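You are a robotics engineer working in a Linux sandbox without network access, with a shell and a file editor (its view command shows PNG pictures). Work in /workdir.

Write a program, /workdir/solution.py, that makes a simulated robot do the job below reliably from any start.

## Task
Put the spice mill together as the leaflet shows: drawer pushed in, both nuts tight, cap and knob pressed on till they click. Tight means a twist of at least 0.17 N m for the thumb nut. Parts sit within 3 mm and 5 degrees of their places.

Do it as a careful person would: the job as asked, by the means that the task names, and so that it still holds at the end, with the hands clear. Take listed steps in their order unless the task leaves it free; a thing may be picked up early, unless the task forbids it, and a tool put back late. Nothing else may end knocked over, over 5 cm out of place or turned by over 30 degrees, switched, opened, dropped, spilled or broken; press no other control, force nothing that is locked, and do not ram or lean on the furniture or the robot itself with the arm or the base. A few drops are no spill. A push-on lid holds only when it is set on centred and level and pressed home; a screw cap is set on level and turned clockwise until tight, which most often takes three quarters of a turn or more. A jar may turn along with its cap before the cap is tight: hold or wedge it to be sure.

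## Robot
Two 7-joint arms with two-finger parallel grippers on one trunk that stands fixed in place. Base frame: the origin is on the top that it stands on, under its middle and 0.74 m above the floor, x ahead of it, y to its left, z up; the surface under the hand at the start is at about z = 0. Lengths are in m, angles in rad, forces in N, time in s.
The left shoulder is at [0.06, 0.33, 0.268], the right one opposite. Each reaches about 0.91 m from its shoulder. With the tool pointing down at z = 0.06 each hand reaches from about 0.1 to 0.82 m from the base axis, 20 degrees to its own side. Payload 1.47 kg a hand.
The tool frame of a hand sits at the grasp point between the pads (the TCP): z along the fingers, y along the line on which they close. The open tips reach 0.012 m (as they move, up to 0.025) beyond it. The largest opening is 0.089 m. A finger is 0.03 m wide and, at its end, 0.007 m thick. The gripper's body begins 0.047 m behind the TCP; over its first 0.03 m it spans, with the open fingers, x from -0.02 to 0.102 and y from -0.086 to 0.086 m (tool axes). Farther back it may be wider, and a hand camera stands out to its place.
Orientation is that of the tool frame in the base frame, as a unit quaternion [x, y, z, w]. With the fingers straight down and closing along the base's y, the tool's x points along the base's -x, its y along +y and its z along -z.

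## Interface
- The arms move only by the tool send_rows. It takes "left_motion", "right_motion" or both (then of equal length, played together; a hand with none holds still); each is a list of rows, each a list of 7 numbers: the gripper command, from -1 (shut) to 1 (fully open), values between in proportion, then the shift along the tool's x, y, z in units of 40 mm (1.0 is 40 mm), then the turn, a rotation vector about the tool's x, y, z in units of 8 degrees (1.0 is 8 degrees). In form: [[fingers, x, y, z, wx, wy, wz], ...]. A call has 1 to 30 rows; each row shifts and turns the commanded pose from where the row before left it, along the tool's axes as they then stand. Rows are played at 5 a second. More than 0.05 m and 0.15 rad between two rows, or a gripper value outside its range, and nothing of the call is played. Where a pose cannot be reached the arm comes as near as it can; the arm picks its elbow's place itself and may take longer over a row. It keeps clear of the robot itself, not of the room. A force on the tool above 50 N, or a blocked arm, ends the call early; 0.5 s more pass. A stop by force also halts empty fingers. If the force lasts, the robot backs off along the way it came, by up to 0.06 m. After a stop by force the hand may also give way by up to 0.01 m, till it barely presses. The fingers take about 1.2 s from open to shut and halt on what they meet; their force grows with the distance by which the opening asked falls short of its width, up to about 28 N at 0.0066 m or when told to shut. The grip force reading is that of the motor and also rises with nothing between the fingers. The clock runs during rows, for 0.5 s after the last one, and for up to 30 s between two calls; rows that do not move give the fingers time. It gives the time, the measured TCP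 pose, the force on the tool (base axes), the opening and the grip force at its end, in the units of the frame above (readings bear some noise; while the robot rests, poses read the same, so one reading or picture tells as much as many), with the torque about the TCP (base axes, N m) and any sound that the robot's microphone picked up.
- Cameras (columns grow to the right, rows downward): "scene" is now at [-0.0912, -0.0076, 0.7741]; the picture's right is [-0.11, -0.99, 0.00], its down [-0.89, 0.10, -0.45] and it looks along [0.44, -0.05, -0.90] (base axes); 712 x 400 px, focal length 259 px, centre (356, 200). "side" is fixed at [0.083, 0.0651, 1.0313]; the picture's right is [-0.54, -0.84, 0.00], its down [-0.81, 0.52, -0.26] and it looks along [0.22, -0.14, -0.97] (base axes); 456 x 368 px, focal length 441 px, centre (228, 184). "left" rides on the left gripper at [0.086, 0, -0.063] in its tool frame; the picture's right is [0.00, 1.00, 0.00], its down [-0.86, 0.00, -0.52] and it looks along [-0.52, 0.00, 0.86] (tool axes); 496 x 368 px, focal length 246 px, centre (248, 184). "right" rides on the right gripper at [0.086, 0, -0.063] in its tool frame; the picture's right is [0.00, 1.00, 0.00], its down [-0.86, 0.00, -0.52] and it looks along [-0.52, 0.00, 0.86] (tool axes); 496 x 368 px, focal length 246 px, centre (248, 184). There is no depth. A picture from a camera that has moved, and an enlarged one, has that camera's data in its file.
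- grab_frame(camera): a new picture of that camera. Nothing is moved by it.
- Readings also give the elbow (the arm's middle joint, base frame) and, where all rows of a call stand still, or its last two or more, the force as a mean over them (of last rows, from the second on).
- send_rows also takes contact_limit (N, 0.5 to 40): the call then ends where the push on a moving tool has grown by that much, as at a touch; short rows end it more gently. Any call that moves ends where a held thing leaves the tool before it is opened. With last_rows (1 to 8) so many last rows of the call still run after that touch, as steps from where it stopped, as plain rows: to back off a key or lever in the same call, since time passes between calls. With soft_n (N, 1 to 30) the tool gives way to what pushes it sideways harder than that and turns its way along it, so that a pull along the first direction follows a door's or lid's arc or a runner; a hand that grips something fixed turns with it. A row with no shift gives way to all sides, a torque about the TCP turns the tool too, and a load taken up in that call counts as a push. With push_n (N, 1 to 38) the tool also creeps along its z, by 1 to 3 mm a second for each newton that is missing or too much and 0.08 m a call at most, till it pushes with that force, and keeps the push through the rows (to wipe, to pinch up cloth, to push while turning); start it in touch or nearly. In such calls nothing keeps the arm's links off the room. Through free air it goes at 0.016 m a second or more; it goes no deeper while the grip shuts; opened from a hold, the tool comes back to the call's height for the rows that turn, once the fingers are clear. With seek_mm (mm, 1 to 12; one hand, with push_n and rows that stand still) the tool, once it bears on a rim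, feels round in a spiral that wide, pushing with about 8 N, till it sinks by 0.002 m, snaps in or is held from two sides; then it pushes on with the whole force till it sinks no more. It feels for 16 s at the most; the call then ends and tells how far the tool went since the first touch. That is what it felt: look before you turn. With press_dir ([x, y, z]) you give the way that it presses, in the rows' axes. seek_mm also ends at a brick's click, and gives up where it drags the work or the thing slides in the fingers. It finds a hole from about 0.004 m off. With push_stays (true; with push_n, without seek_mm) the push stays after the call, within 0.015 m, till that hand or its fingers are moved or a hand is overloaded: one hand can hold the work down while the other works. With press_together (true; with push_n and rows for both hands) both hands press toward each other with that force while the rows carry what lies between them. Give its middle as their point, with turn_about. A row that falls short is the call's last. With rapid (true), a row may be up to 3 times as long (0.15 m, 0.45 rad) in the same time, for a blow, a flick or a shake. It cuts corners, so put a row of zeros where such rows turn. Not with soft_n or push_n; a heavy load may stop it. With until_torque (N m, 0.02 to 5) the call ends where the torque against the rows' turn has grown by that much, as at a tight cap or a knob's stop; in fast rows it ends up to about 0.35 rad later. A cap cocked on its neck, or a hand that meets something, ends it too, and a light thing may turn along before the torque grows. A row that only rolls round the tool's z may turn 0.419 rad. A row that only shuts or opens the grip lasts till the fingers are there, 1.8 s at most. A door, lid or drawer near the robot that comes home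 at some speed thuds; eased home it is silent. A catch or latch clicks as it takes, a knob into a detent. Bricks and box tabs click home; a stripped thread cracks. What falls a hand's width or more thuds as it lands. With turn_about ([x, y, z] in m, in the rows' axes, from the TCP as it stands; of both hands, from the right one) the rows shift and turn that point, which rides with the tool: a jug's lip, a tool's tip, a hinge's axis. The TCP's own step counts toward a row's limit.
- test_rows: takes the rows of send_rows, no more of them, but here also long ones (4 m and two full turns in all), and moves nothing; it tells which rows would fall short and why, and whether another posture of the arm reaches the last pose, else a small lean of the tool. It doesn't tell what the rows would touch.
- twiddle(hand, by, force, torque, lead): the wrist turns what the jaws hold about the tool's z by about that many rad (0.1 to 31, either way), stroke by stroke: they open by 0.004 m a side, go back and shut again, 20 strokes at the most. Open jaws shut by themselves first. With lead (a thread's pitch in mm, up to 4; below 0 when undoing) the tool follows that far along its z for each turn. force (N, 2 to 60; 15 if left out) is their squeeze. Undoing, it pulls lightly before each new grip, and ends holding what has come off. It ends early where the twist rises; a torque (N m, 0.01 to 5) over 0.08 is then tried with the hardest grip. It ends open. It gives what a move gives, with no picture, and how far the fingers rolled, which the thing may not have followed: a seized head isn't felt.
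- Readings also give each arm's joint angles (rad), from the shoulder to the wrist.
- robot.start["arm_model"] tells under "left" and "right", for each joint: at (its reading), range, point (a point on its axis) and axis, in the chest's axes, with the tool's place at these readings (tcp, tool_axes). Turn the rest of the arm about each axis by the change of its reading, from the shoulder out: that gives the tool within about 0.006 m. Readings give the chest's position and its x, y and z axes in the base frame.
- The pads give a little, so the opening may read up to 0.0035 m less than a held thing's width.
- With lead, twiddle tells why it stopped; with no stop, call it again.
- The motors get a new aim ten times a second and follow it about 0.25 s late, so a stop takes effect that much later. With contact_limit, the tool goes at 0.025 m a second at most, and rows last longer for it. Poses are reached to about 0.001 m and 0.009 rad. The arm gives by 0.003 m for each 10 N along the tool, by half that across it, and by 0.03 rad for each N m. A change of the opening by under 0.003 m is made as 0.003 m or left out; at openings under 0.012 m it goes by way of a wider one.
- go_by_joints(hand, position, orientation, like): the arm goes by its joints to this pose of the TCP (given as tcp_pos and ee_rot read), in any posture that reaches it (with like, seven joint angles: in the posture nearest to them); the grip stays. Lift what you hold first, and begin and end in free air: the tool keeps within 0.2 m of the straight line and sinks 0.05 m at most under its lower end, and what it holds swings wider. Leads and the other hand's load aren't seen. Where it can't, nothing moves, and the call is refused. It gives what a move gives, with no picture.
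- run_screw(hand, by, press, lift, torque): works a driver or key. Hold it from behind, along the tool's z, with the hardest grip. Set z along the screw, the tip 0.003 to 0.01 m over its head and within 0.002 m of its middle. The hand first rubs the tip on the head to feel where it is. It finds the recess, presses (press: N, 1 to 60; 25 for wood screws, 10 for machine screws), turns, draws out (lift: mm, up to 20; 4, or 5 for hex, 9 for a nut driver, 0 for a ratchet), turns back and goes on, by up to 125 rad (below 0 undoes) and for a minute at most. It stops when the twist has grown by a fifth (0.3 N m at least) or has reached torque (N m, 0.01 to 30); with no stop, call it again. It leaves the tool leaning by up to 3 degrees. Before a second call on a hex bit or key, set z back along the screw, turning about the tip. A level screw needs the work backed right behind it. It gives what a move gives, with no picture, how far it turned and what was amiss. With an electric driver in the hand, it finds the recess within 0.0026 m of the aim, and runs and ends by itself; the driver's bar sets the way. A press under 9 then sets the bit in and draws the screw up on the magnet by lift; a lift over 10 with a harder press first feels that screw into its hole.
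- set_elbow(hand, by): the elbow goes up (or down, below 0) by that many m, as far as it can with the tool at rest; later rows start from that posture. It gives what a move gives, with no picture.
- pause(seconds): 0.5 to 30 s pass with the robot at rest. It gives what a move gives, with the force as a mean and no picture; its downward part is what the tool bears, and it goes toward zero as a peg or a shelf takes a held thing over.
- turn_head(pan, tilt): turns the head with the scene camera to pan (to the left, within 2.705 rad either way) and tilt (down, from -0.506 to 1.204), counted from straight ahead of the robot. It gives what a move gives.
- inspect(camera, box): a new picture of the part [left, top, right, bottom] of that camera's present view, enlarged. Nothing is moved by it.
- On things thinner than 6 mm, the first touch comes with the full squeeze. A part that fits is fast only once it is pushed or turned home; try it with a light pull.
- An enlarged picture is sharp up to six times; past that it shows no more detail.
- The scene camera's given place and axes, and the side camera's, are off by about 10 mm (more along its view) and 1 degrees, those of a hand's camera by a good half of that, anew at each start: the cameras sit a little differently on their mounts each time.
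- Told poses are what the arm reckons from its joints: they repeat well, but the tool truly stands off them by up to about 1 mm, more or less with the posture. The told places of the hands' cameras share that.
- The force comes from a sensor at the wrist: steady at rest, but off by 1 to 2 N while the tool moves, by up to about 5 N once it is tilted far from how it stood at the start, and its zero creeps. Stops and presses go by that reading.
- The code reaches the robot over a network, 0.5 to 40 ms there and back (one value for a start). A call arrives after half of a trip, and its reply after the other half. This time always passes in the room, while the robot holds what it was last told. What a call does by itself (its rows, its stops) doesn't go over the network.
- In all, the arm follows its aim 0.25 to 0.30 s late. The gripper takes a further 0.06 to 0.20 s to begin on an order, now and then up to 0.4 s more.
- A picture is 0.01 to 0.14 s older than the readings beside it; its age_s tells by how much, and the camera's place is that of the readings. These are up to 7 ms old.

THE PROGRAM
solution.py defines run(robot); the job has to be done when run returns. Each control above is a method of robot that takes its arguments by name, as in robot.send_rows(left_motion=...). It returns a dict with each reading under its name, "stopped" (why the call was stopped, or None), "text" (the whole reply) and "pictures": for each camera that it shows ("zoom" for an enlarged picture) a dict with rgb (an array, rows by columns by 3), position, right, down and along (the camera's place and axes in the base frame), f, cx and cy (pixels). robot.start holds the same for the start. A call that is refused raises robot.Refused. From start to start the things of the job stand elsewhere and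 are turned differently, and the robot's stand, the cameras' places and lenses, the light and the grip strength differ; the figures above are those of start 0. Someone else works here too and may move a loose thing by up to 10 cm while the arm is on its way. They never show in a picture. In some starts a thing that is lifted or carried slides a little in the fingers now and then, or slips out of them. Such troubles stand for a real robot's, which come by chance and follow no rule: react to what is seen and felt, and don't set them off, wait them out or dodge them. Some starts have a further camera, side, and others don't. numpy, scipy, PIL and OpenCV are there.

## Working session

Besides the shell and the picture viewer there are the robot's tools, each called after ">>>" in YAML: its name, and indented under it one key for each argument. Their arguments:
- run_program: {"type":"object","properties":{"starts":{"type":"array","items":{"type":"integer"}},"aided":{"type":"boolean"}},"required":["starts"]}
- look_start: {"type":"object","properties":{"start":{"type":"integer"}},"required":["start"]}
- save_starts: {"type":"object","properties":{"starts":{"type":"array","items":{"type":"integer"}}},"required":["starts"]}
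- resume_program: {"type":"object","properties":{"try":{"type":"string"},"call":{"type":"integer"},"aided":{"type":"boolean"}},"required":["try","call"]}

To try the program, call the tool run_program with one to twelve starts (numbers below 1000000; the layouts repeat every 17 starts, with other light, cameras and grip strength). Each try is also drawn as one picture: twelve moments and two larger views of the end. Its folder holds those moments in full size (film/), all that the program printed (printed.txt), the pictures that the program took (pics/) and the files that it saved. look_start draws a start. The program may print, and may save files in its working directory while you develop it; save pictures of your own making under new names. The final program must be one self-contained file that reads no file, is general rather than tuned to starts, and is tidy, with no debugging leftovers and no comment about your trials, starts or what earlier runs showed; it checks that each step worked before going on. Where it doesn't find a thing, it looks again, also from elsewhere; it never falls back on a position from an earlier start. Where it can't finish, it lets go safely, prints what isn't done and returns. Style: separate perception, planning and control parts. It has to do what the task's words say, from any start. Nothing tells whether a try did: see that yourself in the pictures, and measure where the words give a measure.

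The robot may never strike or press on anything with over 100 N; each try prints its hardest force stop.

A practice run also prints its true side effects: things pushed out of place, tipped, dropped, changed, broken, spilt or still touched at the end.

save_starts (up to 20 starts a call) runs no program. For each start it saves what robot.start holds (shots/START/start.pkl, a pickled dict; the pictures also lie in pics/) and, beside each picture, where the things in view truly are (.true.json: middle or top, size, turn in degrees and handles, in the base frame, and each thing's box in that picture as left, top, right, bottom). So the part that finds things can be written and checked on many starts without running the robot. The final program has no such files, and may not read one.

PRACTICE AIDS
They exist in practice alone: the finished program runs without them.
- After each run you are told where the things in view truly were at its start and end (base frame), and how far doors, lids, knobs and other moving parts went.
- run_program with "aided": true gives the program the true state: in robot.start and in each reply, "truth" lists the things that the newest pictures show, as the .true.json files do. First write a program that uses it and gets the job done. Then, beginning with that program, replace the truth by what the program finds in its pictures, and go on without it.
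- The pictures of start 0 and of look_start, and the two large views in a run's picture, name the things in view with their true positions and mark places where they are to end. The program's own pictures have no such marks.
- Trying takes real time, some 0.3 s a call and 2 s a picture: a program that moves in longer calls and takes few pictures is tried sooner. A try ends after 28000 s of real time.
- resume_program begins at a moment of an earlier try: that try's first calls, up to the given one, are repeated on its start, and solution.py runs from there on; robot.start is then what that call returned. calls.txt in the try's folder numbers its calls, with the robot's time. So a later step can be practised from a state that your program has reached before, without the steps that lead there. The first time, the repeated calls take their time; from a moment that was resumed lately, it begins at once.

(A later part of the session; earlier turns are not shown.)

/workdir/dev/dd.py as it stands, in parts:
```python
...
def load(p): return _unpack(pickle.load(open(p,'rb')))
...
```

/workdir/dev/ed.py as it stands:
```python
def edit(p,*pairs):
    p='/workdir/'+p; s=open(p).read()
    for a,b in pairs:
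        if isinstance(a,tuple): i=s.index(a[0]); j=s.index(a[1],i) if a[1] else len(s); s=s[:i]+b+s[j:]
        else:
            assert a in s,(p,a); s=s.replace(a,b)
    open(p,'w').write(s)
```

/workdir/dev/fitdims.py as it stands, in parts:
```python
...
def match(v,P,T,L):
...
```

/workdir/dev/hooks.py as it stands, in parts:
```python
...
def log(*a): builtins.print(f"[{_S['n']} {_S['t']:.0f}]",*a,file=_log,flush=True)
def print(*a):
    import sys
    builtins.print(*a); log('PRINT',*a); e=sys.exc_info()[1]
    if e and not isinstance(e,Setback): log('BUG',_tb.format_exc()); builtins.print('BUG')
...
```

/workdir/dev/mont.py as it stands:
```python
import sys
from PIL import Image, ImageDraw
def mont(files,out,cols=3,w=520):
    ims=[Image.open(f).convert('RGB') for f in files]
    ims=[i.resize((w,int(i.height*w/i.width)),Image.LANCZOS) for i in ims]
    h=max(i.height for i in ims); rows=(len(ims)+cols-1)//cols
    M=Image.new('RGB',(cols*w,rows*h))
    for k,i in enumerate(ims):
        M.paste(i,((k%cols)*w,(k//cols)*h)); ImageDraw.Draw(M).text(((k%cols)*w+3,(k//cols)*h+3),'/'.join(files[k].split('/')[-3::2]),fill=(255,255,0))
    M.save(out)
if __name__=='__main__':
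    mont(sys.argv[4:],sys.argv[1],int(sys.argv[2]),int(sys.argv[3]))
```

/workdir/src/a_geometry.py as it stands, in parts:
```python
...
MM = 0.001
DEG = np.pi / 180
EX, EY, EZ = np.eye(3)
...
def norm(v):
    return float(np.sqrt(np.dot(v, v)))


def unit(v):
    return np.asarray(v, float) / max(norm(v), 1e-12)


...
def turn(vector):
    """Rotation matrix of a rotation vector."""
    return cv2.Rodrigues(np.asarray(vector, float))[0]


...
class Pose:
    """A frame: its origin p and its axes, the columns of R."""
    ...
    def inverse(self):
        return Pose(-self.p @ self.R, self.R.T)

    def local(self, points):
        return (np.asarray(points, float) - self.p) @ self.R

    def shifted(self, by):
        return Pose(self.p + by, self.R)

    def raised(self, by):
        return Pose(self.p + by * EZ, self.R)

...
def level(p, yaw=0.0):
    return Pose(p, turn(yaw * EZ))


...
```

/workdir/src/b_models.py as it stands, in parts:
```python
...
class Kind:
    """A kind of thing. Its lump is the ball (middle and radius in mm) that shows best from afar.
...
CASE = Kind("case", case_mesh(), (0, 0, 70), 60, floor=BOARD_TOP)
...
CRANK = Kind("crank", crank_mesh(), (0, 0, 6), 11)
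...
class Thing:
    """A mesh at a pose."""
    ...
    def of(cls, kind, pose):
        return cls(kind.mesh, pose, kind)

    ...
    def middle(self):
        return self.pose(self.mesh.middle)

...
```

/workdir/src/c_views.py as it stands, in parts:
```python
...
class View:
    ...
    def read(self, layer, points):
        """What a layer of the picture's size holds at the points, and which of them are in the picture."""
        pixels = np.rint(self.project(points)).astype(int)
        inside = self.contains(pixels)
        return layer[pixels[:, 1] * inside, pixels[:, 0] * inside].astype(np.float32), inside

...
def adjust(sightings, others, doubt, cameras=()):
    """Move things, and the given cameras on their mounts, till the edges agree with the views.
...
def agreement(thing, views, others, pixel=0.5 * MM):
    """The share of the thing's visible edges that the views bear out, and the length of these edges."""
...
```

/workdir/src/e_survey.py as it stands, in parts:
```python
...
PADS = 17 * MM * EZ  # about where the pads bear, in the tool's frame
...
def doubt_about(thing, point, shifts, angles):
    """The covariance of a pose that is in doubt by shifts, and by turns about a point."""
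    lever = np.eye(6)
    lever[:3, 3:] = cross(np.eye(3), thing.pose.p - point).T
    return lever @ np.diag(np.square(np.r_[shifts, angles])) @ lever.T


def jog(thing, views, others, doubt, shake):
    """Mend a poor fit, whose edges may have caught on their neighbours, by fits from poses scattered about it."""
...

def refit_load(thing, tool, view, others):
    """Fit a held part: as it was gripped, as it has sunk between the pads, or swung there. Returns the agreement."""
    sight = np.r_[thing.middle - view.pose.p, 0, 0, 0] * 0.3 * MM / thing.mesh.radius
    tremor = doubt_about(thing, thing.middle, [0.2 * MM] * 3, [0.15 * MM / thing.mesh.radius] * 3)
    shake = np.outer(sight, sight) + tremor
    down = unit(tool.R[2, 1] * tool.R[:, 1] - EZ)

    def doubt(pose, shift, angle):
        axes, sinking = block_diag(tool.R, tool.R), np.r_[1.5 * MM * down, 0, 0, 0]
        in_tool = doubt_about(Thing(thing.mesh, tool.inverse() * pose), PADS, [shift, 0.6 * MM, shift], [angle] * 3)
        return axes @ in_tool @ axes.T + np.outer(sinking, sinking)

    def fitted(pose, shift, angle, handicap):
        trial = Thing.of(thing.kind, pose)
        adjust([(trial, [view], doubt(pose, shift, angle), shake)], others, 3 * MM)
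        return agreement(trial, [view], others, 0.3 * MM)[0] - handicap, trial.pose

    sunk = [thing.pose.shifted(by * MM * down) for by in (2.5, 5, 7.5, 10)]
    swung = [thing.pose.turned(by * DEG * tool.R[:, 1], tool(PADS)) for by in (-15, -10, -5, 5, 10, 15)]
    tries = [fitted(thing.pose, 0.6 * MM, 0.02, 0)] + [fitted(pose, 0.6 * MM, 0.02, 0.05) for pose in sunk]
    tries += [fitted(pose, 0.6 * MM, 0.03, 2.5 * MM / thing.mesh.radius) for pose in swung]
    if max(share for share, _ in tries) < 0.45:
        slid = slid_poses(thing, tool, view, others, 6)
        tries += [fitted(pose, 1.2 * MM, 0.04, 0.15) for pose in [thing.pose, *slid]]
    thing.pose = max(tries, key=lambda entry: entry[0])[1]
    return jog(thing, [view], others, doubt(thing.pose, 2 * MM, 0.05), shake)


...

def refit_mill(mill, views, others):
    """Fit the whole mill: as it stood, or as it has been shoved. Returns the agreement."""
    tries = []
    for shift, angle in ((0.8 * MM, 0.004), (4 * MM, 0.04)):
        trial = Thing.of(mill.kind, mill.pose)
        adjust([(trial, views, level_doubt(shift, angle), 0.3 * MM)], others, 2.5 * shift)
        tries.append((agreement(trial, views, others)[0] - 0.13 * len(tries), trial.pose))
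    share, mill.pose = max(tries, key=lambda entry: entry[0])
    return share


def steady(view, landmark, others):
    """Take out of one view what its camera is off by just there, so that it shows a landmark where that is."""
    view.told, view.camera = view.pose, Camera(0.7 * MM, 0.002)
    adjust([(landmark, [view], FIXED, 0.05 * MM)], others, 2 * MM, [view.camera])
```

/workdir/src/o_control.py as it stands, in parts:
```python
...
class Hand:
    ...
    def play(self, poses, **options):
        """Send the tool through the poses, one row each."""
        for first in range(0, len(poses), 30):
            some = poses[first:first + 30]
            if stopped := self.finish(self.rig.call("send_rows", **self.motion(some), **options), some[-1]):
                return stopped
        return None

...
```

```bash
cd /workdir && cat > /tmp/e.py <<'EOF'
exec(open('/workdir/dev/ed.py').read())
edit('src/e_survey.py',
('''def refit_mill(''','''def refit_mounted(thing, views, others):
    """Fit a part on the mill: as it was let go, lower or higher, and a crank also as it hangs down by its play."""
    poses = [thing.pose.raised(by * MM) for by in (0, -3.5, -7, 5, 10)]
    if thing.kind is CRANK:
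        poses += [level(pose.p, pose.yaw) * Pose(R=turn(3.5 * DEG * EY)) for pose in poses]
    tries = []
    for pose in poses:
        trial = Thing.of(thing.kind, pose)
        adjust([(trial, views, doubt_about(trial, trial.middle, [2 * MM] * 3, [0.04] * 3), 0.15 * MM)], others, 4 * MM)
        tries.append((agreement(trial, views, others)[0] - norm(pose.p - thing.pose.p) / 0.2, trial.pose))
    thing.pose = max(tries, key=lambda entry: entry[0])[1]


def refit_mill('''))
EOF
python3 /tmp/e.py; cat > dev/mounted.py <<'EOF'
exec(open('/workdir/dev/dd.py').read())
import re
cv2.setNumThreads(1)
for run in sys.argv[1:]:
    seen=set()
    for line in open(f'/workdir/runs/{run}/log.txt'):
        m=re.match(r'\[(\d+) \d+\]\s+inspect ([a-z ]+) ([\d.]+) case-frame (\[.*?\]) E\[(.*?)\]',line)
        if not m or m[1] in seen: continue
        seen.add(m[1])
        if m[2] in('case','drawer','spindle'): continue
        mill,views,others=load(f'/workdir/runs/{run}/d{int(m[1]):04d}_mill.pkl'); E=np.array(m[5].split(),float)
        th=others[-1]; before=mill.pose; mill.kind=Kind('mill',mill.mesh,CASE.lump/MM,CASE.radius/MM,floor=CASE.floor); mill.mesh.samples=1200
        refit_mill(mill,views,others); th.pose=level(mill.pose.p,mill.pose.yaw)*level(before.p,before.yaw).inverse()*th.pose
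        for v in views: steady(v,mill,others)
        oth=others[:-1]+[mill]; old=Thing.of(th.kind,th.pose); z0=th.middle[2]
        adjust([(old,views,doubt_about(old,old.middle,[2*MM]*3,[.04]*3),.15*MM)],oth,4*MM)
        t0=time.time(); refit_mounted(th,views,oth); En=E+(th.middle-old.middle)*1000
        print(run[-7:],m[1],th.kind.name,f'log {m[3]} old {agreement(old,views,oth)[0]:.2f} new {agreement(th,views,oth)[0]:.2f}',f'start {(z0-old.middle[2])*1000+E[2]:.1f}',E,En,f'z {mill.pose.local(th.pose.p)[2]*1000:.1f} tilt {th.pose.tilt/DEG:.1f} {time.time()-t0:.1f}s','*'*int(norm(En)>2.5),flush=True)
EOF
ls runs | grep -E "^(053)" | xargs -P 2 -n 6 python3 dev/mounted.py > /tmp/o.txt; sort -k3,4 /tmp/o.txt | awk '{print}' | grep -E "crank|knob|\*|cap" | cut -c1-140; wc -l /tmp/o.txt
```

```text
start51 1696 crank log 0.84 old 0.83 new 0.83 start 0.7 [-0.4 -1.6  0.2] [-0.3 -1.6  0.2] z 138.3 tilt 2.9 0.8s 
start51 907 crank log 0.79 old 0.79 new 0.80 start 1.8 [-1.  -1.7 -0.4] [-1.  -1.7 -0.6] z 138.6 tilt 4.2 0.8s 
start52 758 crank log 0.87 old 0.87 new 0.87 start 1.2 [-0.5  0.  -0.1] [-0.5  0.  -0.1] z 138.4 tilt 2.2 0.7s 
start52 862 crank log 0.86 old 0.85 new 0.87 start 0.5 [-1.  -0.6  0.6] [-0.8 -0.6  0.7] z 138.3 tilt 2.0 0.8s 
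start54 816 crank log 0.53 old 0.55 new 0.75 start 2.9 [-0.4  1.   3. ] [-0.1  0.8  0.2] z 138.4 tilt 4.4 0.8s 
start54 954 crank log 0.75 old 0.75 new 0.76 start 0.7 [ 0.4 -0.8  0.7] [ 0.5 -0.8  0.4] z 138.9 tilt 3.2 1.0s 
start55 673 crank log 0.66 old 0.66 new 0.84 start 3.1 [-0.6  0.   2.3] [-0.1 -0.2  0.5] z 138.5 tilt 4.1 0.9s 
start55 794 crank log 0.89 old 0.89 new 0.89 start -0.4 [-0.3  0.5 -0.3] [-0.3  0.5 -0.3] z 138.1 tilt 1.9 1.0s 
start56 728 crank log 0.76 old 0.76 new 0.78 start 1.5 [-0.3  0.1 -0.1] [-0.3  0.2 -0.4] z 138.5 tilt 3.8 0.9s 
start56 833 crank log 0.83 old 0.83 new 0.83 start -0.1 [-0.1 -0.6  0.4] [-0.1 -0.6  0.4] z 138.6 tilt 1.3 1.6s 
start58 905 crank log 0.63 old 0.63 new 0.85 start 2.8 [0.3 0.1 3.1] [0.4 0.1 0.6] z 138.8 tilt 4.4 0.8s 
start59 695 crank log 0.79 old 0.81 new 0.87 start 2.1 [-0.9  0.1  0.3] [-0.8  0.1 -0.3] z 138.6 tilt 4.0 1.2s 
start59 806 crank log 0.89 old 0.89 new 0.89 start -0.6 [-0.6 -0.1  0.2] [-0.8 -0.1  0.3] z 138.6 tilt 3.1 1.0s 
start60 737 crank log 0.62 old 0.63 new 0.82 start 1.9 [-0.2  0.1  1.8] [-0.4  0.1 -0.2] z 138.9 tilt 4.2 0.9s 
start60 848 crank log 0.82 old 0.82 new 0.82 start -0.1 [0.2 0.2 0. ] [0.2 0.2 0. ] z 138.3 tilt 2.4 0.9s 
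start61 686 crank log 0.88 old 0.88 new 0.89 start 2.0 [ 0.1  0.7 -0.2] [ 0.1  0.7 -0.3] z 138.8 tilt 4.1 1.0s 
start61 797 crank log 0.90 old 0.90 new 0.90 start 0.0 [-0.1  1.1  0.1] [-0.1  1.1  0.1] z 138.3 tilt 3.5 1.3s 
start62 856 crank log 0.59 old 0.60 new 0.80 start 3.1 [-0.7  0.8  3.4] [-0.7  0.6  0.2] z 138.6 tilt 4.4 1.3s 
start62 963 crank log 0.84 old 0.83 new 0.83 start 0.2 [0.8 0.7 0.4] [0.8 0.7 0.4] z 138.3 tilt 4.2 0.9s 
start66 804 crank log 0.71 old 0.71 new 0.71 start 2.3 [0.2 0.  2.4] [0.2 0.  2.4] z 141.1 tilt 3.7 1.0s 
start66 815 crank log 0.75 old 0.74 new 0.74 start 2.4 [0.3 0.4 1.6] [0.3 0.4 1.6] z 140.3 tilt 3.6 0.9s 
start51 613 hopper log 0.60 old 0.59 new 0.59 start -1.5 [-1.8 -2.1 -0.5] [-1.8 -2.1 -0.5] z 77.6 tilt 0.6 0.5s *
start51 1672 knob log 0.76 old 0.79 new 0.79 start 0.1 [ 0.2 -1.1  0.5] [ 0.2 -1.1  0.5] z 141.2 tilt 3.4 0.4s 
start52 837 knob log 0.84 old 0.83 new 0.83 start 1.8 [-0.5  0.2  0.1] [-0.5  0.2  0.1] z 142.2 tilt 3.0 0.4s 
start54 928 knob log 0.36 old 0.35 new 0.77 start 6.2 [0.9 0.5 6. ] [-0.  -0.2  0.1] z 141.1 tilt 2.2 0.4s 
start55 771 knob log 0.78 old 0.79 new 0.79 start 3.2 [ 0.  1. -0.] [0. 1. 0.] z 142.0 tilt 2.4 0.5s 
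start56 811 knob log 0.77 old 0.77 new 0.77 start 0.3 [ 0.7 -0.3  0.4] [ 0.7 -0.3  0.4] z 142.5 tilt 2.1 0.7s 
start58 1038 knob log 0.28 old 0.29 new 0.77 start 7.6 [-2.4 -1.1  9. ] [ 0.1 -1.  -0.1] z 141.0 tilt 2.8 0.6s 
start58 1048 knob log 0.51 old 0.55 new 0.61 start 9.1 [-2.1 -1.1  6. ] [-2.4 -1.4  4.3] z 145.1 tilt 0.5 0.4s *
start59 783 knob log 0.70 old 0.71 new 0.71 start 1.1 [ 1.   0.6 -0.7] [ 1.   0.6 -0.7] z 141.3 tilt 3.7 0.5s 
start60 825 knob log 0.82 old 0.82 new 0.82 start 2.7 [-0.5 -0.6  0.3] [-0.5 -0.6  0.3] z 142.3 tilt 2.0 0.4s 
start61 776 knob log 0.64 old 0.63 new 0.63 start 0.1 [0.4 0.1 0.1] [0.4 0.1 0.1] z 141.1 tilt 3.1 0.7s 
start62 940 knob log 0.48 old 0.48 new 0.79 start 5.5 [1.8 2.8 4.3] [0.3 1.1 0.5] z 142.5 tilt 1.5 0.4s 
start66 734 setting wheel log 0.70 old 0.53 new 0.67 start 1.1 [ 0.1 -0.6  1.6] [ 0.9 -1.1  5.1] z 133.2 tilt 0.5 0.4s *
87 /tmp/o.txt
```

```bash
cd /workdir && dev/L 053_start66 "" 200 | grep -E "fingers|mill 0|inspect|STEP|case|board" | head -60; ls runs/053_start66/v073*
```

```text
[0 0] STEP look the table over cpu 1
[44 40] fingers 0.72 [2.8 -3. -13. 3. -4.9 -3.3] 1.9s
[58 57] fingers 0.81 [-3.4 -0.4 8.4 4.6 -2.2 -6.6]
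[81 98] board [279.7 -79. -0.] E[-0.3 1. -4.2] dyaw -0.0
[81 98] case [313. -75.6 12.] E[0. 0.4 -0.5] dyaw 0.1
[81 98] STEP turn the case to face the robot cpu 64
[81 98] STEP put the drawer in cpu 65
[178 292] mill 0.58 moved [0.4 1.6 -0.2] E[0.5 2. -0.5] dyaw -0.0
[184 306] STEP push the drawer home cpu 94
[195 319] mill 0.64 moved [-0.1 -1.8 0.1] E[0.4 0.2 -0.5] dyaw 0.1
[195 319] inspect drawer 0.84 case-frame [0.1 -96.3 6.3] E[-0.1 0.2 -0.] tilt 6.7/6 dyaw 0.1
[222 360] mill 0.61 moved [0.1 -0. -0.] E[0.4 0.2 -0.5] dyaw 0.1
[222 360] inspect drawer 0.75 case-frame [0.1 -55.6 9.3] E[0.1 -0.6 0.] tilt 1.3/0 dyaw 0.1
[222 360] STEP put the spindle in cpu 99
[254 403] mill 0.79 moved [-0.2 0.3 -0.1] E[0.2 0.5 -0.5] dyaw -0.0
[269 424] mill 0.82 moved [0.1 -0.2 0.1] E[0.3 0.3 -0.5] dyaw 0.1
[269 424] inspect spindle 0.73 case-frame [0.3 -0.1 50.4] E[-0.3 0.2 -1.1] yaw -101.0
[269 424] STEP put the burr ring in cpu 106
[404 586] mill 0.84 moved [-0.2 0.1 -0.] E[0.1 0.4 -0.5] dyaw 0.1
[421 619] mill 0.79 moved [0.1 -0.1 0.1] E[0.2 0.2 -0.5] dyaw 0.1
[421 619] inspect burr ring 0.84 case-frame [-0. 0.3 62.8] E[0.2 0.5 0.3] tilt 0.3/0
[421 619] inspect spindle 0.84 case-frame [0.3 -0.1 51.] E[-0.5 -0.1 -0.5] tilt 0.2/0 yaw -101.0
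[421 619] STEP put the hopper on cpu 141
[455 670] mill 0.60 moved [0.3 -2.5 0.] E[0.5 -2.3 -0.5] dyaw 0.1
[476 703] mill 0.65 moved [-0.5 0.4 -0.] E[-0. -1.9 -0.5] dyaw 0.1
[476 703] inspect hopper 0.75 case-frame [0.2 -0.1 78.7] E[0. -2. 0.4] dyaw 0.1
[476 703] inspect spindle 0.75 case-frame [0.3 -0.1 51.1] E[-0.4 -2.1 -0.4] tilt 0.4/0 yaw -101.0
[476 703] STEP start the first nut cpu 158
[507 753] mill 0.65 moved [-0.5 1. 0.1] E[-0.5 -0.9 -0.5] dyaw 0.2
[515 769] STEP tighten the first nut cpu 164
[520 778] mill 0.75 moved [-0.4 0.6 0.1] E[-0.9 -0.4 -0.5] dyaw 0.3
[570 878] mill 0.80 moved [0.4 -0. 0.1] E[0.5 -0.4 -0.5] dyaw 0.3 1.1s
[570 878] inspect thumb nut 0.85 case-frame [-73.7 0.2 84.3] E[0.1 0.5 0.3] tilt 0.3/0
[570 878] STEP start the second nut cpu 167
[602 927] mill 0.78 moved [-0.3 0.2 -0.] E[0.2 -0.2 -0.5] dyaw 0.3
[610 943] STEP tighten the second nut cpu 174
[617 955] mill 0.79 moved [-0.1 0.2 -0.] E[0.1 -0.1 -0.5] dyaw 0.3
[681 1065] mill 0.73 moved [0.2 -0.1 0.] E[0.3 -0.2 -0.5] dyaw 0.3 1.3s
[681 1065] inspect thumb nut 0.81 case-frame [74.1 -0.1 84.5] E[-0.1 0.1 0.5] tilt 0.8/0
[681 1065] STEP put the setting wheel on cpu 179
[713 1111] mill 0.76 moved [-0.4 0. -0.1] E[-0.1 -0.2 -0.5] dyaw 0.2
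[734 1139] mill 0.59 moved [-0.3 -0.4 0.] E[-0.4 -0.6 -0.5] dyaw 0.3 1.7s
[734 1139] inspect setting wheel 0.70 case-frame [1.4 0.3 131.6] E[0.1 -0.6 1.6] tilt 1.1/0
[734 1139] inspect spindle 0.70 case-frame [0.3 -0.1 51.1] E[-0.3 -0.9 -0.5] tilt 0.9/0 yaw -101.0
[734 1139] STEP put the crank on cpu 191
[740 1148] mill 0.68 moved [0.5 -1. -0.] E[0.1 -1.6 -0.5] dyaw 0.2
[777 1208] mill 0.67 moved [0.3 1.2 -0.1] E[0.4 -0.4 -0.5] dyaw 0.2
[804 1241] mill 0.57 moved [-0.1 0.7 -0.] E[0.2 0.3 -0.5] dyaw 0.1 1.4s
[804 1241] inspect crank 0.71 case-frame [1.2 -0.5 141.1] E[0.2 0. 2.4] tilt 3.6/4 dyaw -0.7
[804 1241] inspect spindle 0.71 case-frame [0.3 -0.1 51.] E[-0.4 0.8 -0.5] tilt 0.4/1 yaw -100.0
[815 1255] mill 0.50 moved [0.5 0.3 0.2] E[0.7 0.7 -0.5] dyaw 0.3 1.4s
[815 1255] inspect crank 0.75 case-frame [0.7 -1. 140.3] E[0.3 0.4 1.6] tilt 3.5/4 dyaw -0.4
[815 1255] inspect spindle 0.75 case-frame [0.3 -0.1 51.] E[0.4 1.5 -0.5] tilt 0.5/1 yaw -100.0
runs/053_start66/v0734_0_mill.jpg
runs/053_start66/v0734_1_mill.jpg
runs/053_start66/v0734_2_inspect.jpg
runs/053_start66/v0734_3_inspect.jpg
```

```bash
cd /workdir && dev/L 053_start51 "" 200 | grep -E "fingers|mill 0|load|PRINT|STEP|plan" | head -70; ls runs/053_start51/v*mill* | head -8;  ls runs/053_start51/v*loadcap*
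```

```text
[0 0] STEP look the table over cpu 1
[44 39] fingers 0.78 [-3.9 -1.3 6.4 3.4 -7.6 -2.8] 1.8s
[57 54] fingers 0.76 [0.7 -5.7 2.3 7.4 -0.3 2.9] 1.7s
[81 98] STEP turn the case to face the robot cpu 65
[81 98] STEP put the drawer in cpu 66
[91 138] plan mount w80 take(l t15 az-28 o89 [217.5 -296.7 57.7]) leave(l t15 az180 o89 [301.7 -30.2 68.9]) c2.5 5.1s
[104 166] plan shift w23 take(l t0 az-177 o39 [286.5 -60.4 45.6]) leave(l t0 az0 o39 [415. 360. 33.7]) c0.9 6.5s
[146 239] load drawer 0.75 at [251.1 -30.6 81.2] E[0.1 0.4 -0.8] tilt 2.4/3 dyaw -0.0 moved [0. -0. 3.1] [-0.1 2.2 0.]
[148 240] mill 0.34 moved [-4.2 1.5 0.3] E[-4.1 1.3 -0.4] dyaw 0.2
[148 240] PRINT Trying to put the drawer in: the mill is no longer where it was.
[199 299] plan mount w80 take(l t15 az-28 o89 [215.5 -296.9 57.7]) leave(l t15 az180 o89 [301.7 -30.4 68.8]) c2.5 3.9s
[220 339] load drawer 0.73 at [249.6 -30.4 81.3] E[-0.4 0.6 -0.7] tilt 2.3/3 dyaw 0.0 moved [0.9 -0.2 2.9] [0.1 2.1 -0.]
[222 340] mill 0.36 moved [-4.1 2. -0.1] E[-4.1 1.5 -0.5] dyaw -0.2
[222 340] PRINT Trying to put the drawer in: the mill is no longer where it was.
[272 393] plan mount w80 take(l t15 az-29 o89 [215.6 -297.8 57.7]) leave(l t15 az180 o89 [301.6 -30.4 68.8]) c2.5 3.8s
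[287 423] PRINT Trying to put the drawer in: the drawer slipped out of the fingers.
[329 465] plan mount w80 take(l t1 az151 o89 [303.8 -252.2 41.3]) leave(l t0 az-0 o89 [298.3 -30.4 51.1]) c1.8 1.4s
[346 493] load drawer 0.79 at [251. -30.2 79.3] E[-0. 0.8 -0.7] tilt 0.7/1 dyaw -0.3 moved [0. 0.3 4.6] [-0.1 -0.8 0.1]
[354 509] STEP push the drawer home cpu 124
[364 524] mill 0.60 moved [0.1 0.7 0.1] E[0.1 0.3 -0.5] dyaw 0.1
[388 561] mill 0.68 moved [-0.4 0. -0.1] E[-0.2 0.3 -0.5] dyaw 0.0
[388 561] STEP put the spindle in cpu 129
[398 574] plan mount w10 take(l t0 az-15 o26 [425.8 122.2 94.2]) leave(l t0 az-45 o22 [379.7 -29.7 145.2]) c0.4 1.2s
[415 599] load spindle 0.74 at [379.2 -29.7 191.5] E[0.2 0.3 -0.5] yaw -23.0 moved [0.2 -0.2 1.2] [0.1 0.3 0.]
[417 600] mill 0.82 moved [0.6 -0.3 0.] E[0.4 0. -0.5] dyaw 0.0
[432 623] mill 0.68 moved [-0.1 0. -0.] E[0.3 0. -0.5] dyaw 0.0
[432 623] STEP put the burr ring in cpu 135
[442 635] plan mount w55 take(l t30 az-8 o71 [382.6 276.4 53.6]) leave(l t30 az-120 o63 [379.4 -31.6 115.7]) c3.0 8.1s
[458 665] load burr ring 0.89 at [379.8 -29.5 231.9] E[-0.2 0.5 -1.1] tilt 0.7/1 moved [0.1 0.2 0.4] [-0.3 -0.1 0.3]
[460 667] mill 0.72 moved [-0.7 -0.4 -0.] E[-0.4 -0.3 -0.5] dyaw -0.0
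[536 746] load burr ring 0.91 at [379.5 -29.4 227.3] E[-0.5 -0.4 -0.7] tilt 0.5/0 moved [2.5 0. 4.5] [-0.1 -0.2 0.1]
[538 748] mill 0.78 moved [-0. -0. -0.1] E[-0.4 -0.4 -0.5] dyaw -0.1
[560 785] mill 0.68 moved [0.3 0.3 -0.1] E[-0.1 -0.1 -0.5] dyaw -0.1
[560 785] STEP put the hopper on cpu 148
[572 799] plan mount w23 take(r t0 az99 o31 [224.8 193.4 74.5]) leave(r t0 az-15 o31 [379.9 -30.1 152.5]) c1.9 12.5s
[593 843] load hopper 0.68 at [380.9 -31. 243.8] E[-1.1 -0. -1.2] dyaw 0.0 moved [0.8 0.3 1.8] [-0.3 -0.1 -0.2]
[595 845] mill 0.80 moved [0. -0.3 0.] E[-0.1 -0.4 -0.5] dyaw -0.1
[613 876] mill 0.64 moved [-0.9 -0.8 0.] E[-0.9 -1.2 -0.5] dyaw -0.1
[613 876] STEP start the first nut cpu 167
[626 896] plan mount w23 take(l t0 az-91 o39 [255.5 -157.2 45.6]) leave(l t0 az120 o35 [379.1 42.8 129.4] roll5.5) c0.8 3.0s
[643 925] load thumb nut 0.81 at [379.4 43.3 161.9] E[-0.6 1.3 -0.1] tilt 0.4/0 moved [0.1 0.1 0.5] [-0.1 0.2 0.1]
[645 926] mill 0.60 moved [0.9 1.9 0.1] E[-0.1 0.6 -0.5] dyaw 0.1
[653 943] STEP tighten the first nut cpu 175
[658 952] mill 0.75 moved [-0.2 -0.1 0.] E[-0.2 0.5 -0.5] dyaw 0.1
[707 1053] mill 0.66 moved [0.1 -0. 0.1] E[-0.1 0.5 -0.5] dyaw 0.1 1.3s
[707 1053] STEP start the second nut cpu 179
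[717 1067] plan mount w23 take(l t0 az7 o39 [413.4 359.5 33.7]) leave(l t0 az45 o35 [380. -103.5 129.4] roll4.4) c1.0 3.6s
[734 1095] load thumb nut 0.81 at [380.4 -103. 163.] E[1.4 1. 0.] tilt 0.4/0 moved [-0. 0.1 0.1] [-0.1 -0. 0.1]
[736 1097] mill 0.66 moved [0.2 0.4 -0.2] E[0. 0.9 -0.5] dyaw -0.0
[744 1113] STEP tighten the second nut cpu 188
[750 1123] mill 0.67 moved [0.3 0.1 -0.1] E[0.3 1. -0.5] dyaw -0.1
[801 1220] mill 0.61 moved [-0.2 -0.2 0.] E[0.1 0.8 -0.5] dyaw -0.1 1.5s
[801 1220] STEP put the setting wheel on cpu 193
[813 1239] plan mount w33 take(l t0 az-87 o49 [467.5 -153.5 36.9]) leave(l t0 az-0 o45 [380. -30.3 166.5]) c1.2 3.1s
[830 1266] load setting wheel 0.80 at [380.7 -30.9 222.8] E[1.7 0.1 -0.2] tilt 0.3/0 moved [0. 0.1 0.3] [0. -0.3 -0.] 1.0s
[832 1268] mill 0.70 moved [-0.1 -0. 0.] E[0. 0.8 -0.5] dyaw -0.1
[851 1298] mill 0.62 moved [0. -0.7 -0.1] E[0. 0. -0.5] dyaw -0.1 1.6s
[851 1298] STEP put the crank on cpu 206
[857 1308] mill 0.75 moved [-0.6 -0.1 0.1] E[-0.5 -0.1 -0.5] dyaw -0.0
[874 1329] plan mount w22 take(r t0 az-21 o38 [446.9 -328.4 42.5]) leave(r t0 az90 o34 [379.3 -31. 180.1]) c1.2 6.1s
[890 1356] load crank 0.89 at [378.5 -71.3 232.9] E[-0.5 -0.3 -0.1] tilt 0.7/0 dyaw -0.4 moved [-0.3 -0.2 -0.3] [0.6 0. 0.1]
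[892 1358] mill 0.77 moved [-0.1 -1. 0.] E[-0.7 -1.1 -0.5] dyaw -0.0
[907 1378] mill 0.66 moved [-0.3 -0.1 -0.1] E[-1. -1.2 -0.5] dyaw -0.1 1.7s
[907 1378] STEP put the cap on cpu 220
[917 1393] plan mount w20 take(r t0 az6 o36 [155.8 39.5 30.7]) leave(r t90 az-13 o32 [359.1 -32.5 178.5]) c5.5 11.5s
[934 1435] load cap 0.75 at [385.4 -33.3 231.9] E[5.4 -0.3 4.9] tilt 1.2/1 moved [-4.5 -0.6 5.9] [1. 1.2 -0.3] 1.9s
[987 1484] load cap 0.79 at [384.9 -33.7 232.] E[4.9 -0.7 5.] tilt 1.4/1 moved [-0.2 -0.2 -0.1] [0.1 0.4 0.1]
[1040 1532] load cap 0.83 at [385. -33.7 231.5] E[5. -0.7 4.5] tilt 1.8/1 moved [0. -0. -0.1] [0. 0.2 -0.]
[1086 1575] PRINT Trying to put the cap on: the cap does not go into its place.
[1139 1630] plan mount w20 take(r t0 az7 o36 [156.1 38.1 30.2]) leave(r t90 az-13 o32 [359.1 -32.5 178.5]) c5.5 10.0s
runs/053_start51/v0148_2_mill.jpg
runs/053_start51/v0222_7_mill.jpg
runs/053_start51/v0364_5_mill.jpg
runs/053_start51/v0364_6_mill.jpg
runs/053_start51/v0388_0_mill.jpg
runs/053_start51/v0388_9_mill.jpg
runs/053_start51/v0417_7_mill.jpg
runs/053_start51/v0432_8_mill.jpg
runs/053_start51/v0934_4_loadcap.jpg
runs/053_start51/v0987_5_loadcap.jpg
runs/053_start51/v1040_6_loadcap.jpg
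runs/053_start51/v1156_0_loadcap.jpg
runs/053_start51/v1209_1_loadcap.jpg
runs/053_start51/v1262_2_loadcap.jpg
runs/053_start51/v1378_6_loadcap.jpg
runs/053_start51/v1431_7_loadcap.jpg
runs/053_start51/v1484_8_loadcap.jpg
runs/053_start51/v1602_2_loadcap.jpg
```

```bash
cd /workdir && python3 dev/mont.py pics/m.png 2 700 runs/053_start51/v0148_2_mill.jpg runs/053_start51/v0222_7_mill.jpg runs/053_start51/v0934_4_loadcap.jpg runs/053_start51/v1602_2_loadcap.jpg; dev/L 053_start51 "STEP put the cap on" 200 | grep -E "examine|confirm|load|shut|PRINT|STEP|plan"
```

```text
[907 1378] STEP put the cap on cpu 220
[917 1393] examine cap 0.69 at [164.7 40.5 10.7] E[-0.3 -1.5 0.7] tilt 90.0/90 merit 25 4.6s
[917 1393] plan mount w20 take(r t0 az6 o36 [155.8 39.5 30.7]) leave(r t90 az-13 o32 [359.1 -32.5 178.5]) c5.5 11.5s
[923 1417] confirm cap 0.91 at [164.8 40.9 10.3] E[-0.2 -1.1 0.3] tilt 89.8/90 len 99 moved [0.1 0.4 -0.3]
[926 1424] shut 20.0
[934 1435] load cap 0.75 at [385.4 -33.3 231.9] E[5.4 -0.3 4.9] tilt 1.2/1 moved [-4.5 -0.6 5.9] [1. 1.2 -0.3] 1.9s
[987 1484] load cap 0.79 at [384.9 -33.7 232.] E[4.9 -0.7 5.] tilt 1.4/1 moved [-0.2 -0.2 -0.1] [0.1 0.4 0.1]
[1040 1532] load cap 0.83 at [385. -33.7 231.5] E[5. -0.7 4.5] tilt 1.8/1 moved [0. -0. -0.1] [0. 0.2 -0.]
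[1086 1575] PRINT Trying to put the cap on: the cap does not go into its place.
[1139 1630] examine cap 0.71 at [165. 39.2 10.3] E[0. -1.8 0.3] tilt 90.0/90 merit 26 3.7s
[1139 1630] plan mount w20 take(r t0 az7 o36 [156.1 38.1 30.2]) leave(r t90 az-13 o32 [359.1 -32.5 178.5]) c5.5 10.0s
[1144 1650] confirm cap 0.92 at [164.9 39.7 9.9] E[-0.1 -1.3 -0.1] tilt 89.8/90 len 98 moved [-0.1 0.6 -0.3]
[1147 1657] shut 19.7
[1156 1669] load cap 0.86 at [383.3 -33.7 230.8] E[4.3 -1.7 3.8] tilt 2.8/1 moved [-2.4 -1.2 4.3] [1.4 2. -1.9] 2.9s
[1209 1719] load cap 0.87 at [383.5 -34.3 230.9] E[4.5 -1.3 3.9] tilt 2.2/1 moved [0.1 0. -0.1] [0. -0.1 0.4]
[1262 1768] load cap 0.90 at [382.9 -34.1 230.6] E[3.9 -1.1 3.6] tilt 2.3/1 moved [0.2 -0.1 -0.] [0.1 -0.1 0.3]
[1308 1811] PRINT Trying to put the cap on: the cap does not go into its place.
[1361 1865] examine cap 0.69 at [164.9 41.5 10.7] E[-0.1 -1.5 0.7] tilt 90.3/90 merit 25 4.3s
[1361 1865] plan mount w20 take(r t0 az9 o36 [155.9 40.2 30.6]) leave(r t90 az-13 o32 [359.1 -32.5 178.5]) c5.5 11.0s
[1366 1887] confirm cap 0.91 at [164.9 42.3 10.4] E[-0.1 -0.7 0.4] tilt 89.9/90 len 99 moved [-0. 0.7 -0.3]
[1369 1894] shut 20.0
[1378 1906] load cap 0.83 at [384.6 -33. 231.4] E[4.6 -1. 4.4] tilt 2.7/1 moved [-3.4 -0.8 5.4] [1.2 2.5 -0.9] 1.9s
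[1431 1955] load cap 0.84 at [384.1 -33.9 230.7] E[4.1 -0.9 4.7] tilt 2.5/1 moved [-0.1 -0.3 -0.1] [0.1 -0.1 -0.1]
[1484 2004] load cap 0.70 at [383.8 -33.9 232.] E[5.8 -0.9 5.] tilt 2.9/1 moved [-0.5 0.2 -0.1] [-0.1 0. 0.]
[1530 2047] PRINT Trying to put the cap on: the cap does not go into its place.
[1585 2102] examine cap 0.68 at [165.6 38.2 10.8] E[-0.4 -1.8 0.8] tilt 90.3/90 merit 24 3.8s
[1585 2102] plan mount w20 take(r t0 az10 o36 [156.7 36.6 30.7]) leave(r t90 az-13 o32 [359.1 -32.5 178.5]) c5.4 10.9s
[1590 2124] confirm cap 0.91 at [165.8 38.8 10.4] E[-0.2 -1.2 0.4] tilt 90.0/90 len 99 moved [0.1 0.5 -0.4]
[1593 2131] shut 20.0
[1602 2143] load cap 0.72 at [379.6 -32.8 228.3] E[0.6 -0.8 0.3] tilt 0.5/0 moved [-0.2 -0.5 0.] [0.1 -0.2 -0.5]
[1620 2165] STEP press the cap till it clicks cpu 307
[1620 2165] STEP put the knob on cpu 307
[1636 2186] examine knob 0.68 at [203.1 -102.7 31.9] E[-0.9 -1.7 -0.1] merit 26 4.3s
[1636 2186] plan mount w30 take(l t0 az-64 o46 [203.1 -102.7 55.1]) leave(l t4 az-60 o42 [379.4 -117.2 192.6]) c0.6 2.6s
[1642 2197] confirm knob 0.50 at [203.6 -102.3 31.9] E[-0.4 -1.3 -0.1] len 152 moved [0.5 0.5 0.]
[1645 2204] shut 29.6
[1652 2210] load knob 0.73 at [379.5 -116.9 237.4] E[1.5 -0.9 0.4] tilt 4.1/4 moved [-0.1 -0. -0.2] [0.2 -0. -0.]
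[1672 2241] STEP press the knob till it clicks cpu 320
[1681 2271] shut 46.7
[1701 2302] PRINT The spice mill is put together.
```

View /workdir/pics/m.png

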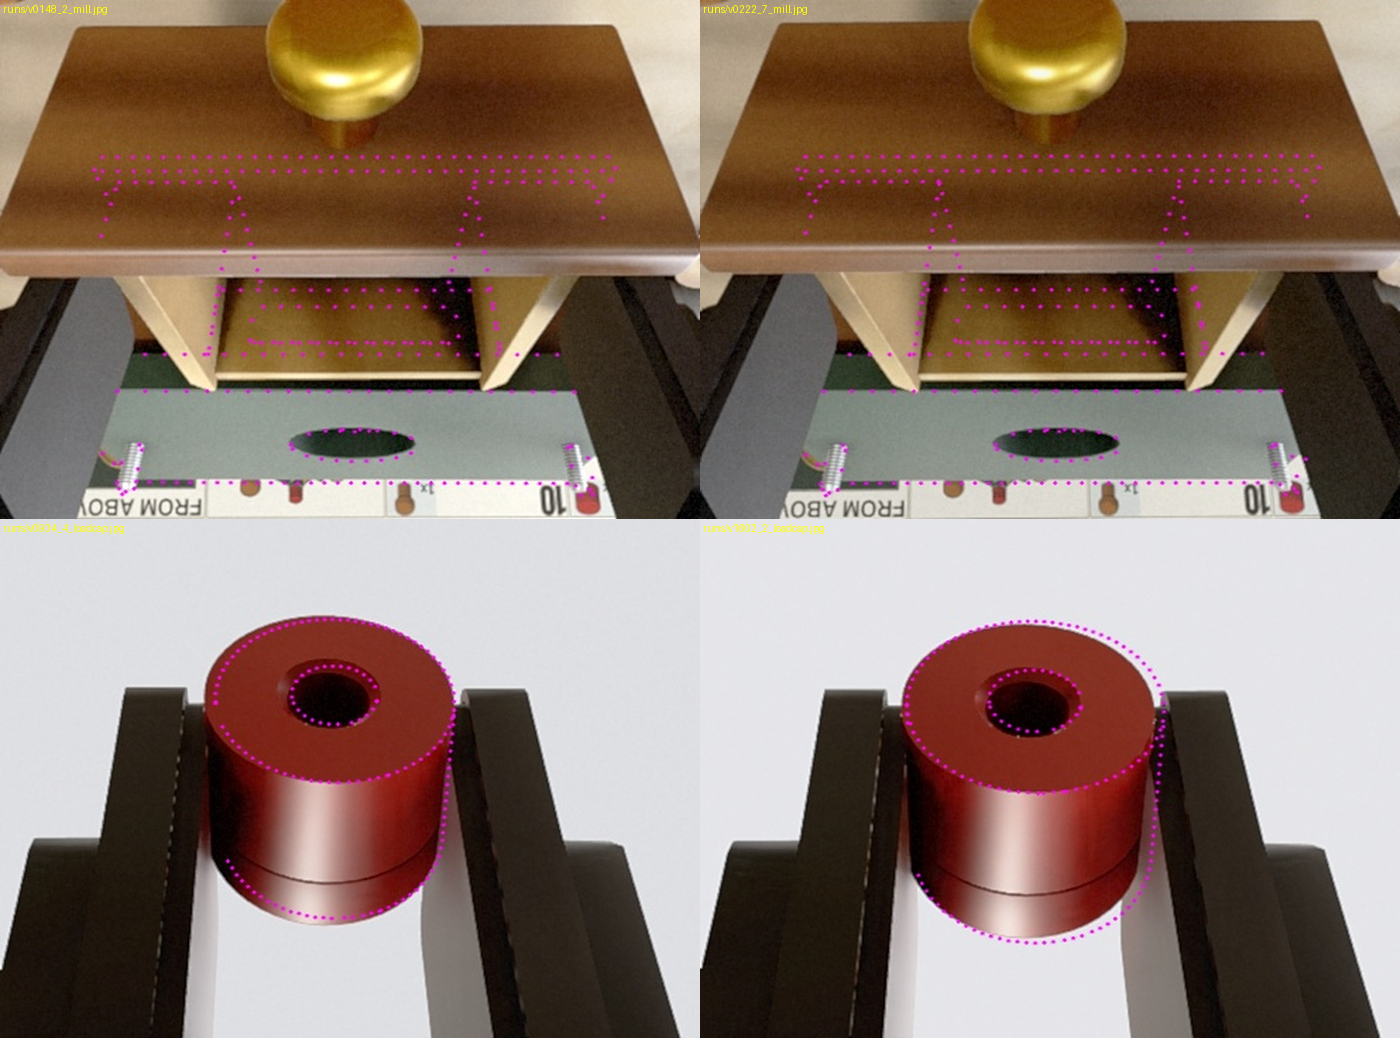

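```bash
cd /workdir && cat dev/loads.py; grep -h "load " runs/053_start*/log.txt | wc -l;  grep -h "mill 0\.[0-4]" runs/05*_start*/log.txt runs/04*_start*/log.txt | head -40
```

```text
exec(open('/workdir/dev/dd.py').read())
import re
for run in sys.argv[1:]:
  for d in sorted(glob.glob(f'/workdir/runs/{run}')):
    seen=set()
    for l in open(d+'/log.txt'):
        m=re.match(r'\[(\d+) \d+\]\s+load (.*?) (-?\d\.\d\d) at \[(.*?)\] E\[(.*?)\]( tilt \S+)?',l)
        if not m or (m[2] in seen and m[2]=='drawer'): continue
        seen.add(m[2])
        th,tool,view,others=load(d+f'/d{int(m[1]):04d}_load.pkl')
        e=np.array(m[5].split(),float); true=np.array(m[4].split(),float)-e; e0=th.middle*1000-true
        t0=time.time(); r=refit_load(th,tool,view,others); e1=th.middle*1000-true
        print(f'{d[-7:]} {m[1]} {m[2][-6:]} prior {norm(e0):.1f} old {m[3]} {norm(e):.1f} new {r:.2f} {norm(e1):.1f}',e1,f'tilt {th.pose.tilt/DEG:.1f}',m[6] or '',f'{time.time()-t0:.1f}s')
121
[148 240]   mill 0.34 moved [-4.2  1.5  0.3] E[-4.1  1.3 -0.4] dyaw 0.2 0.2s
[222 340]   mill 0.36 moved [-4.1  2.  -0.1] E[-4.1  1.5 -0.5] dyaw -0.2 0.2s
[203 292]   mill 0.47 moved [-4.   1.3  0.1] E[-0.1  1.  -0.5] dyaw -0.2 0.3s
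```

```bash
cd /workdir && cat > /tmp/e.py <<'EOF'
exec(open('/workdir/dev/ed.py').read())
edit('src/e_survey.py',
('''def refit_load(''','''def at_likely_depth(thing, before, tool, eye, down):
    """A held part's pose, shifted along the line of sight to where it has most likely slid from its pose before."""
    sight, slid = unit(thing.middle - eye), (thing.pose * before.inverse())(tool(PADS)) - tool(PADS)
    stiffness = sight @ np.linalg.inv((1.2 * MM) ** 2 * np.eye(3) + (6 * MM) ** 2 * np.outer(down, down))
    blur = norm(thing.middle - eye) * 0.6 * MM / thing.mesh.radius
    return thing.pose.shifted(-sight * (stiffness @ slid) / (stiffness @ sight + blur ** -2))


def refit_load('''),
('''    down = unit(tool.R[2, 1] * tool.R[:, 1] - EZ)

''','''    before, down = thing.pose, unit(tool.R[2, 1] * tool.R[:, 1] - EZ)

'''),
('''    return jog(thing, [view], others, doubt(thing.pose, 2 * MM, 0.05), shake)
''','''    share = jog(thing, [view], others, doubt(thing.pose, 2 * MM, 0.05), shake)
    thing.pose = at_likely_depth(thing, before, tool, view.pose.p, down)
    return share
'''))
EOF
python3 /tmp/e.py; cat > dev/loads2.py <<'EOF'
exec(open('/workdir/dev/dd.py').read())
import re
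cv2.setNumThreads(1)
_f=at_likely_depth
def at_likely_depth(th,*a):
    global M0; M0=th.middle; return _f(th,*a)
for run in sys.argv[1:]:
    d='/workdir/runs/'+run
    for l in open(d+'/log.txt'):
        m=re.match(r'\[(\d+) \d+\]\s+load (.*?) (-?\d\.\d\d) at \[(.*?)\] E\[(.*?)\]( tilt \S+)?',l)
        if not m: continue
        th,tool,view,others=load(d+f'/d{int(m[1]):04d}_load.pkl')
        e=np.array(m[5].split(),float); true=np.array(m[4].split(),float)-e; e0=th.middle*1000-true
        t0=time.time(); r=refit_load(th,tool,view,others); e1=th.middle*1000-true; e2=M0*1000-true
        print(f'{d[-11:]} {m[1]} {m[2].split()[-1]} prior {norm(e0):.1f} fit {norm(e2):.1f} new {norm(e1):.1f} xy {norm(e2[:2]):.1f} {norm(e1[:2]):.1f} r {r:.2f}',e1,f't{180-tool.tilt/DEG:.0f}',flush=True)
EOF
ls runs | grep -E "^(053|043|052)" | xargs -P 2 -n 11 python3 dev/loads2.py > /tmp/o.txt; awk '{n[$3]++; a[$3]+=$11*$11; b[$3]+=$12*$12} END{for(k in n) print k,n[k],sqrt(a[k]/n[k]),sqrt(b[k]/n[k])}' /tmp/o.txt; awk '$7>2.5||$9>2.5' /tmp/o.txt
```

```text
spindle 21 0.733225 0.73808
cap 28 2.67341 2.43765
wheel 19 0.861455 0.89325
nut 39 1.02156 0.95823
hopper 20 1.10883 1.11198
ring 21 0.739047 0.734847
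knob 17 1.12381 1.12616
crank 19 1.08264 1.08361
drawer 25 1.05338 0.984683
053_start52 580 nut prior 0.5 fit 2.8 new 1.4 xy 2.5 1.2 r 0.75 [-1.1 -0.6 -0.8] t0
053_start56 251 spindle prior 4.9 fit 2.6 new 2.1 xy 0.9 1.0 r 0.72 [ 0.4 -0.9 -1.8] t75
053_start56 258 spindle prior 2.6 fit 2.6 new 2.5 xy 0.8 0.8 r 0.74 [ 0.8 -0.  -2.4] t64
/043_start3 755 cap prior 0.6 fit 2.6 new 2.7 xy 1.3 1.3 r 0.87 [-1.2 -0.5 -2.4] t0
053_start59 765 knob prior 3.3 fit 2.9 new 2.9 xy 2.9 2.9 r 0.80 [1.9 2.1 0.2] t43
053_start61 504 nut prior 1.0 fit 2.9 new 1.8 xy 1.9 1.7 r 0.70 [1.7 0.5 0.4] t0
/052_start3 755 cap prior 0.8 fit 2.5 new 2.6 xy 0.7 0.8 r 0.87 [-0.6 -0.5 -2.5] t0
053_start51 934 cap prior 0.7 fit 3.3 new 0.7 xy 2.4 0.6 r 0.81 [-0.2 -0.6 -0.2] t90
053_start51 987 cap prior 7.0 fit 7.1 new 7.1 xy 5.0 5.0 r 0.77 [ 5.  -0.7  5.1] t90
053_start51 1040 cap prior 6.9 fit 6.8 new 7.0 xy 5.1 5.1 r 0.83 [ 5.1 -0.8  4.7] t90
053_start51 1156 cap prior 1.5 fit 5.9 new 1.5 xy 4.5 1.5 r 0.77 [ 0.1 -1.5 -0.2] t90
053_start51 1209 cap prior 6.2 fit 6.1 new 6.1 xy 4.7 4.7 r 0.87 [ 4.5 -1.3  3.9] t90
053_start51 1262 cap prior 5.6 fit 5.4 new 5.5 xy 4.1 4.1 r 0.88 [ 4.  -1.1  3.6] t90
053_start51 1378 cap prior 1.3 fit 5.3 new 1.4 xy 3.8 1.4 r 0.86 [-0.4 -1.3 -0.2] t90
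053_start51 1431 cap prior 6.2 fit 6.3 new 6.5 xy 4.2 4.3 r 0.83 [ 4.2 -0.9  4.8] t90
053_start51 1484 cap prior 7.5 fit 7.7 new 7.8 xy 5.9 5.9 r 0.70 [ 5.9 -1.   5.1] t90
```

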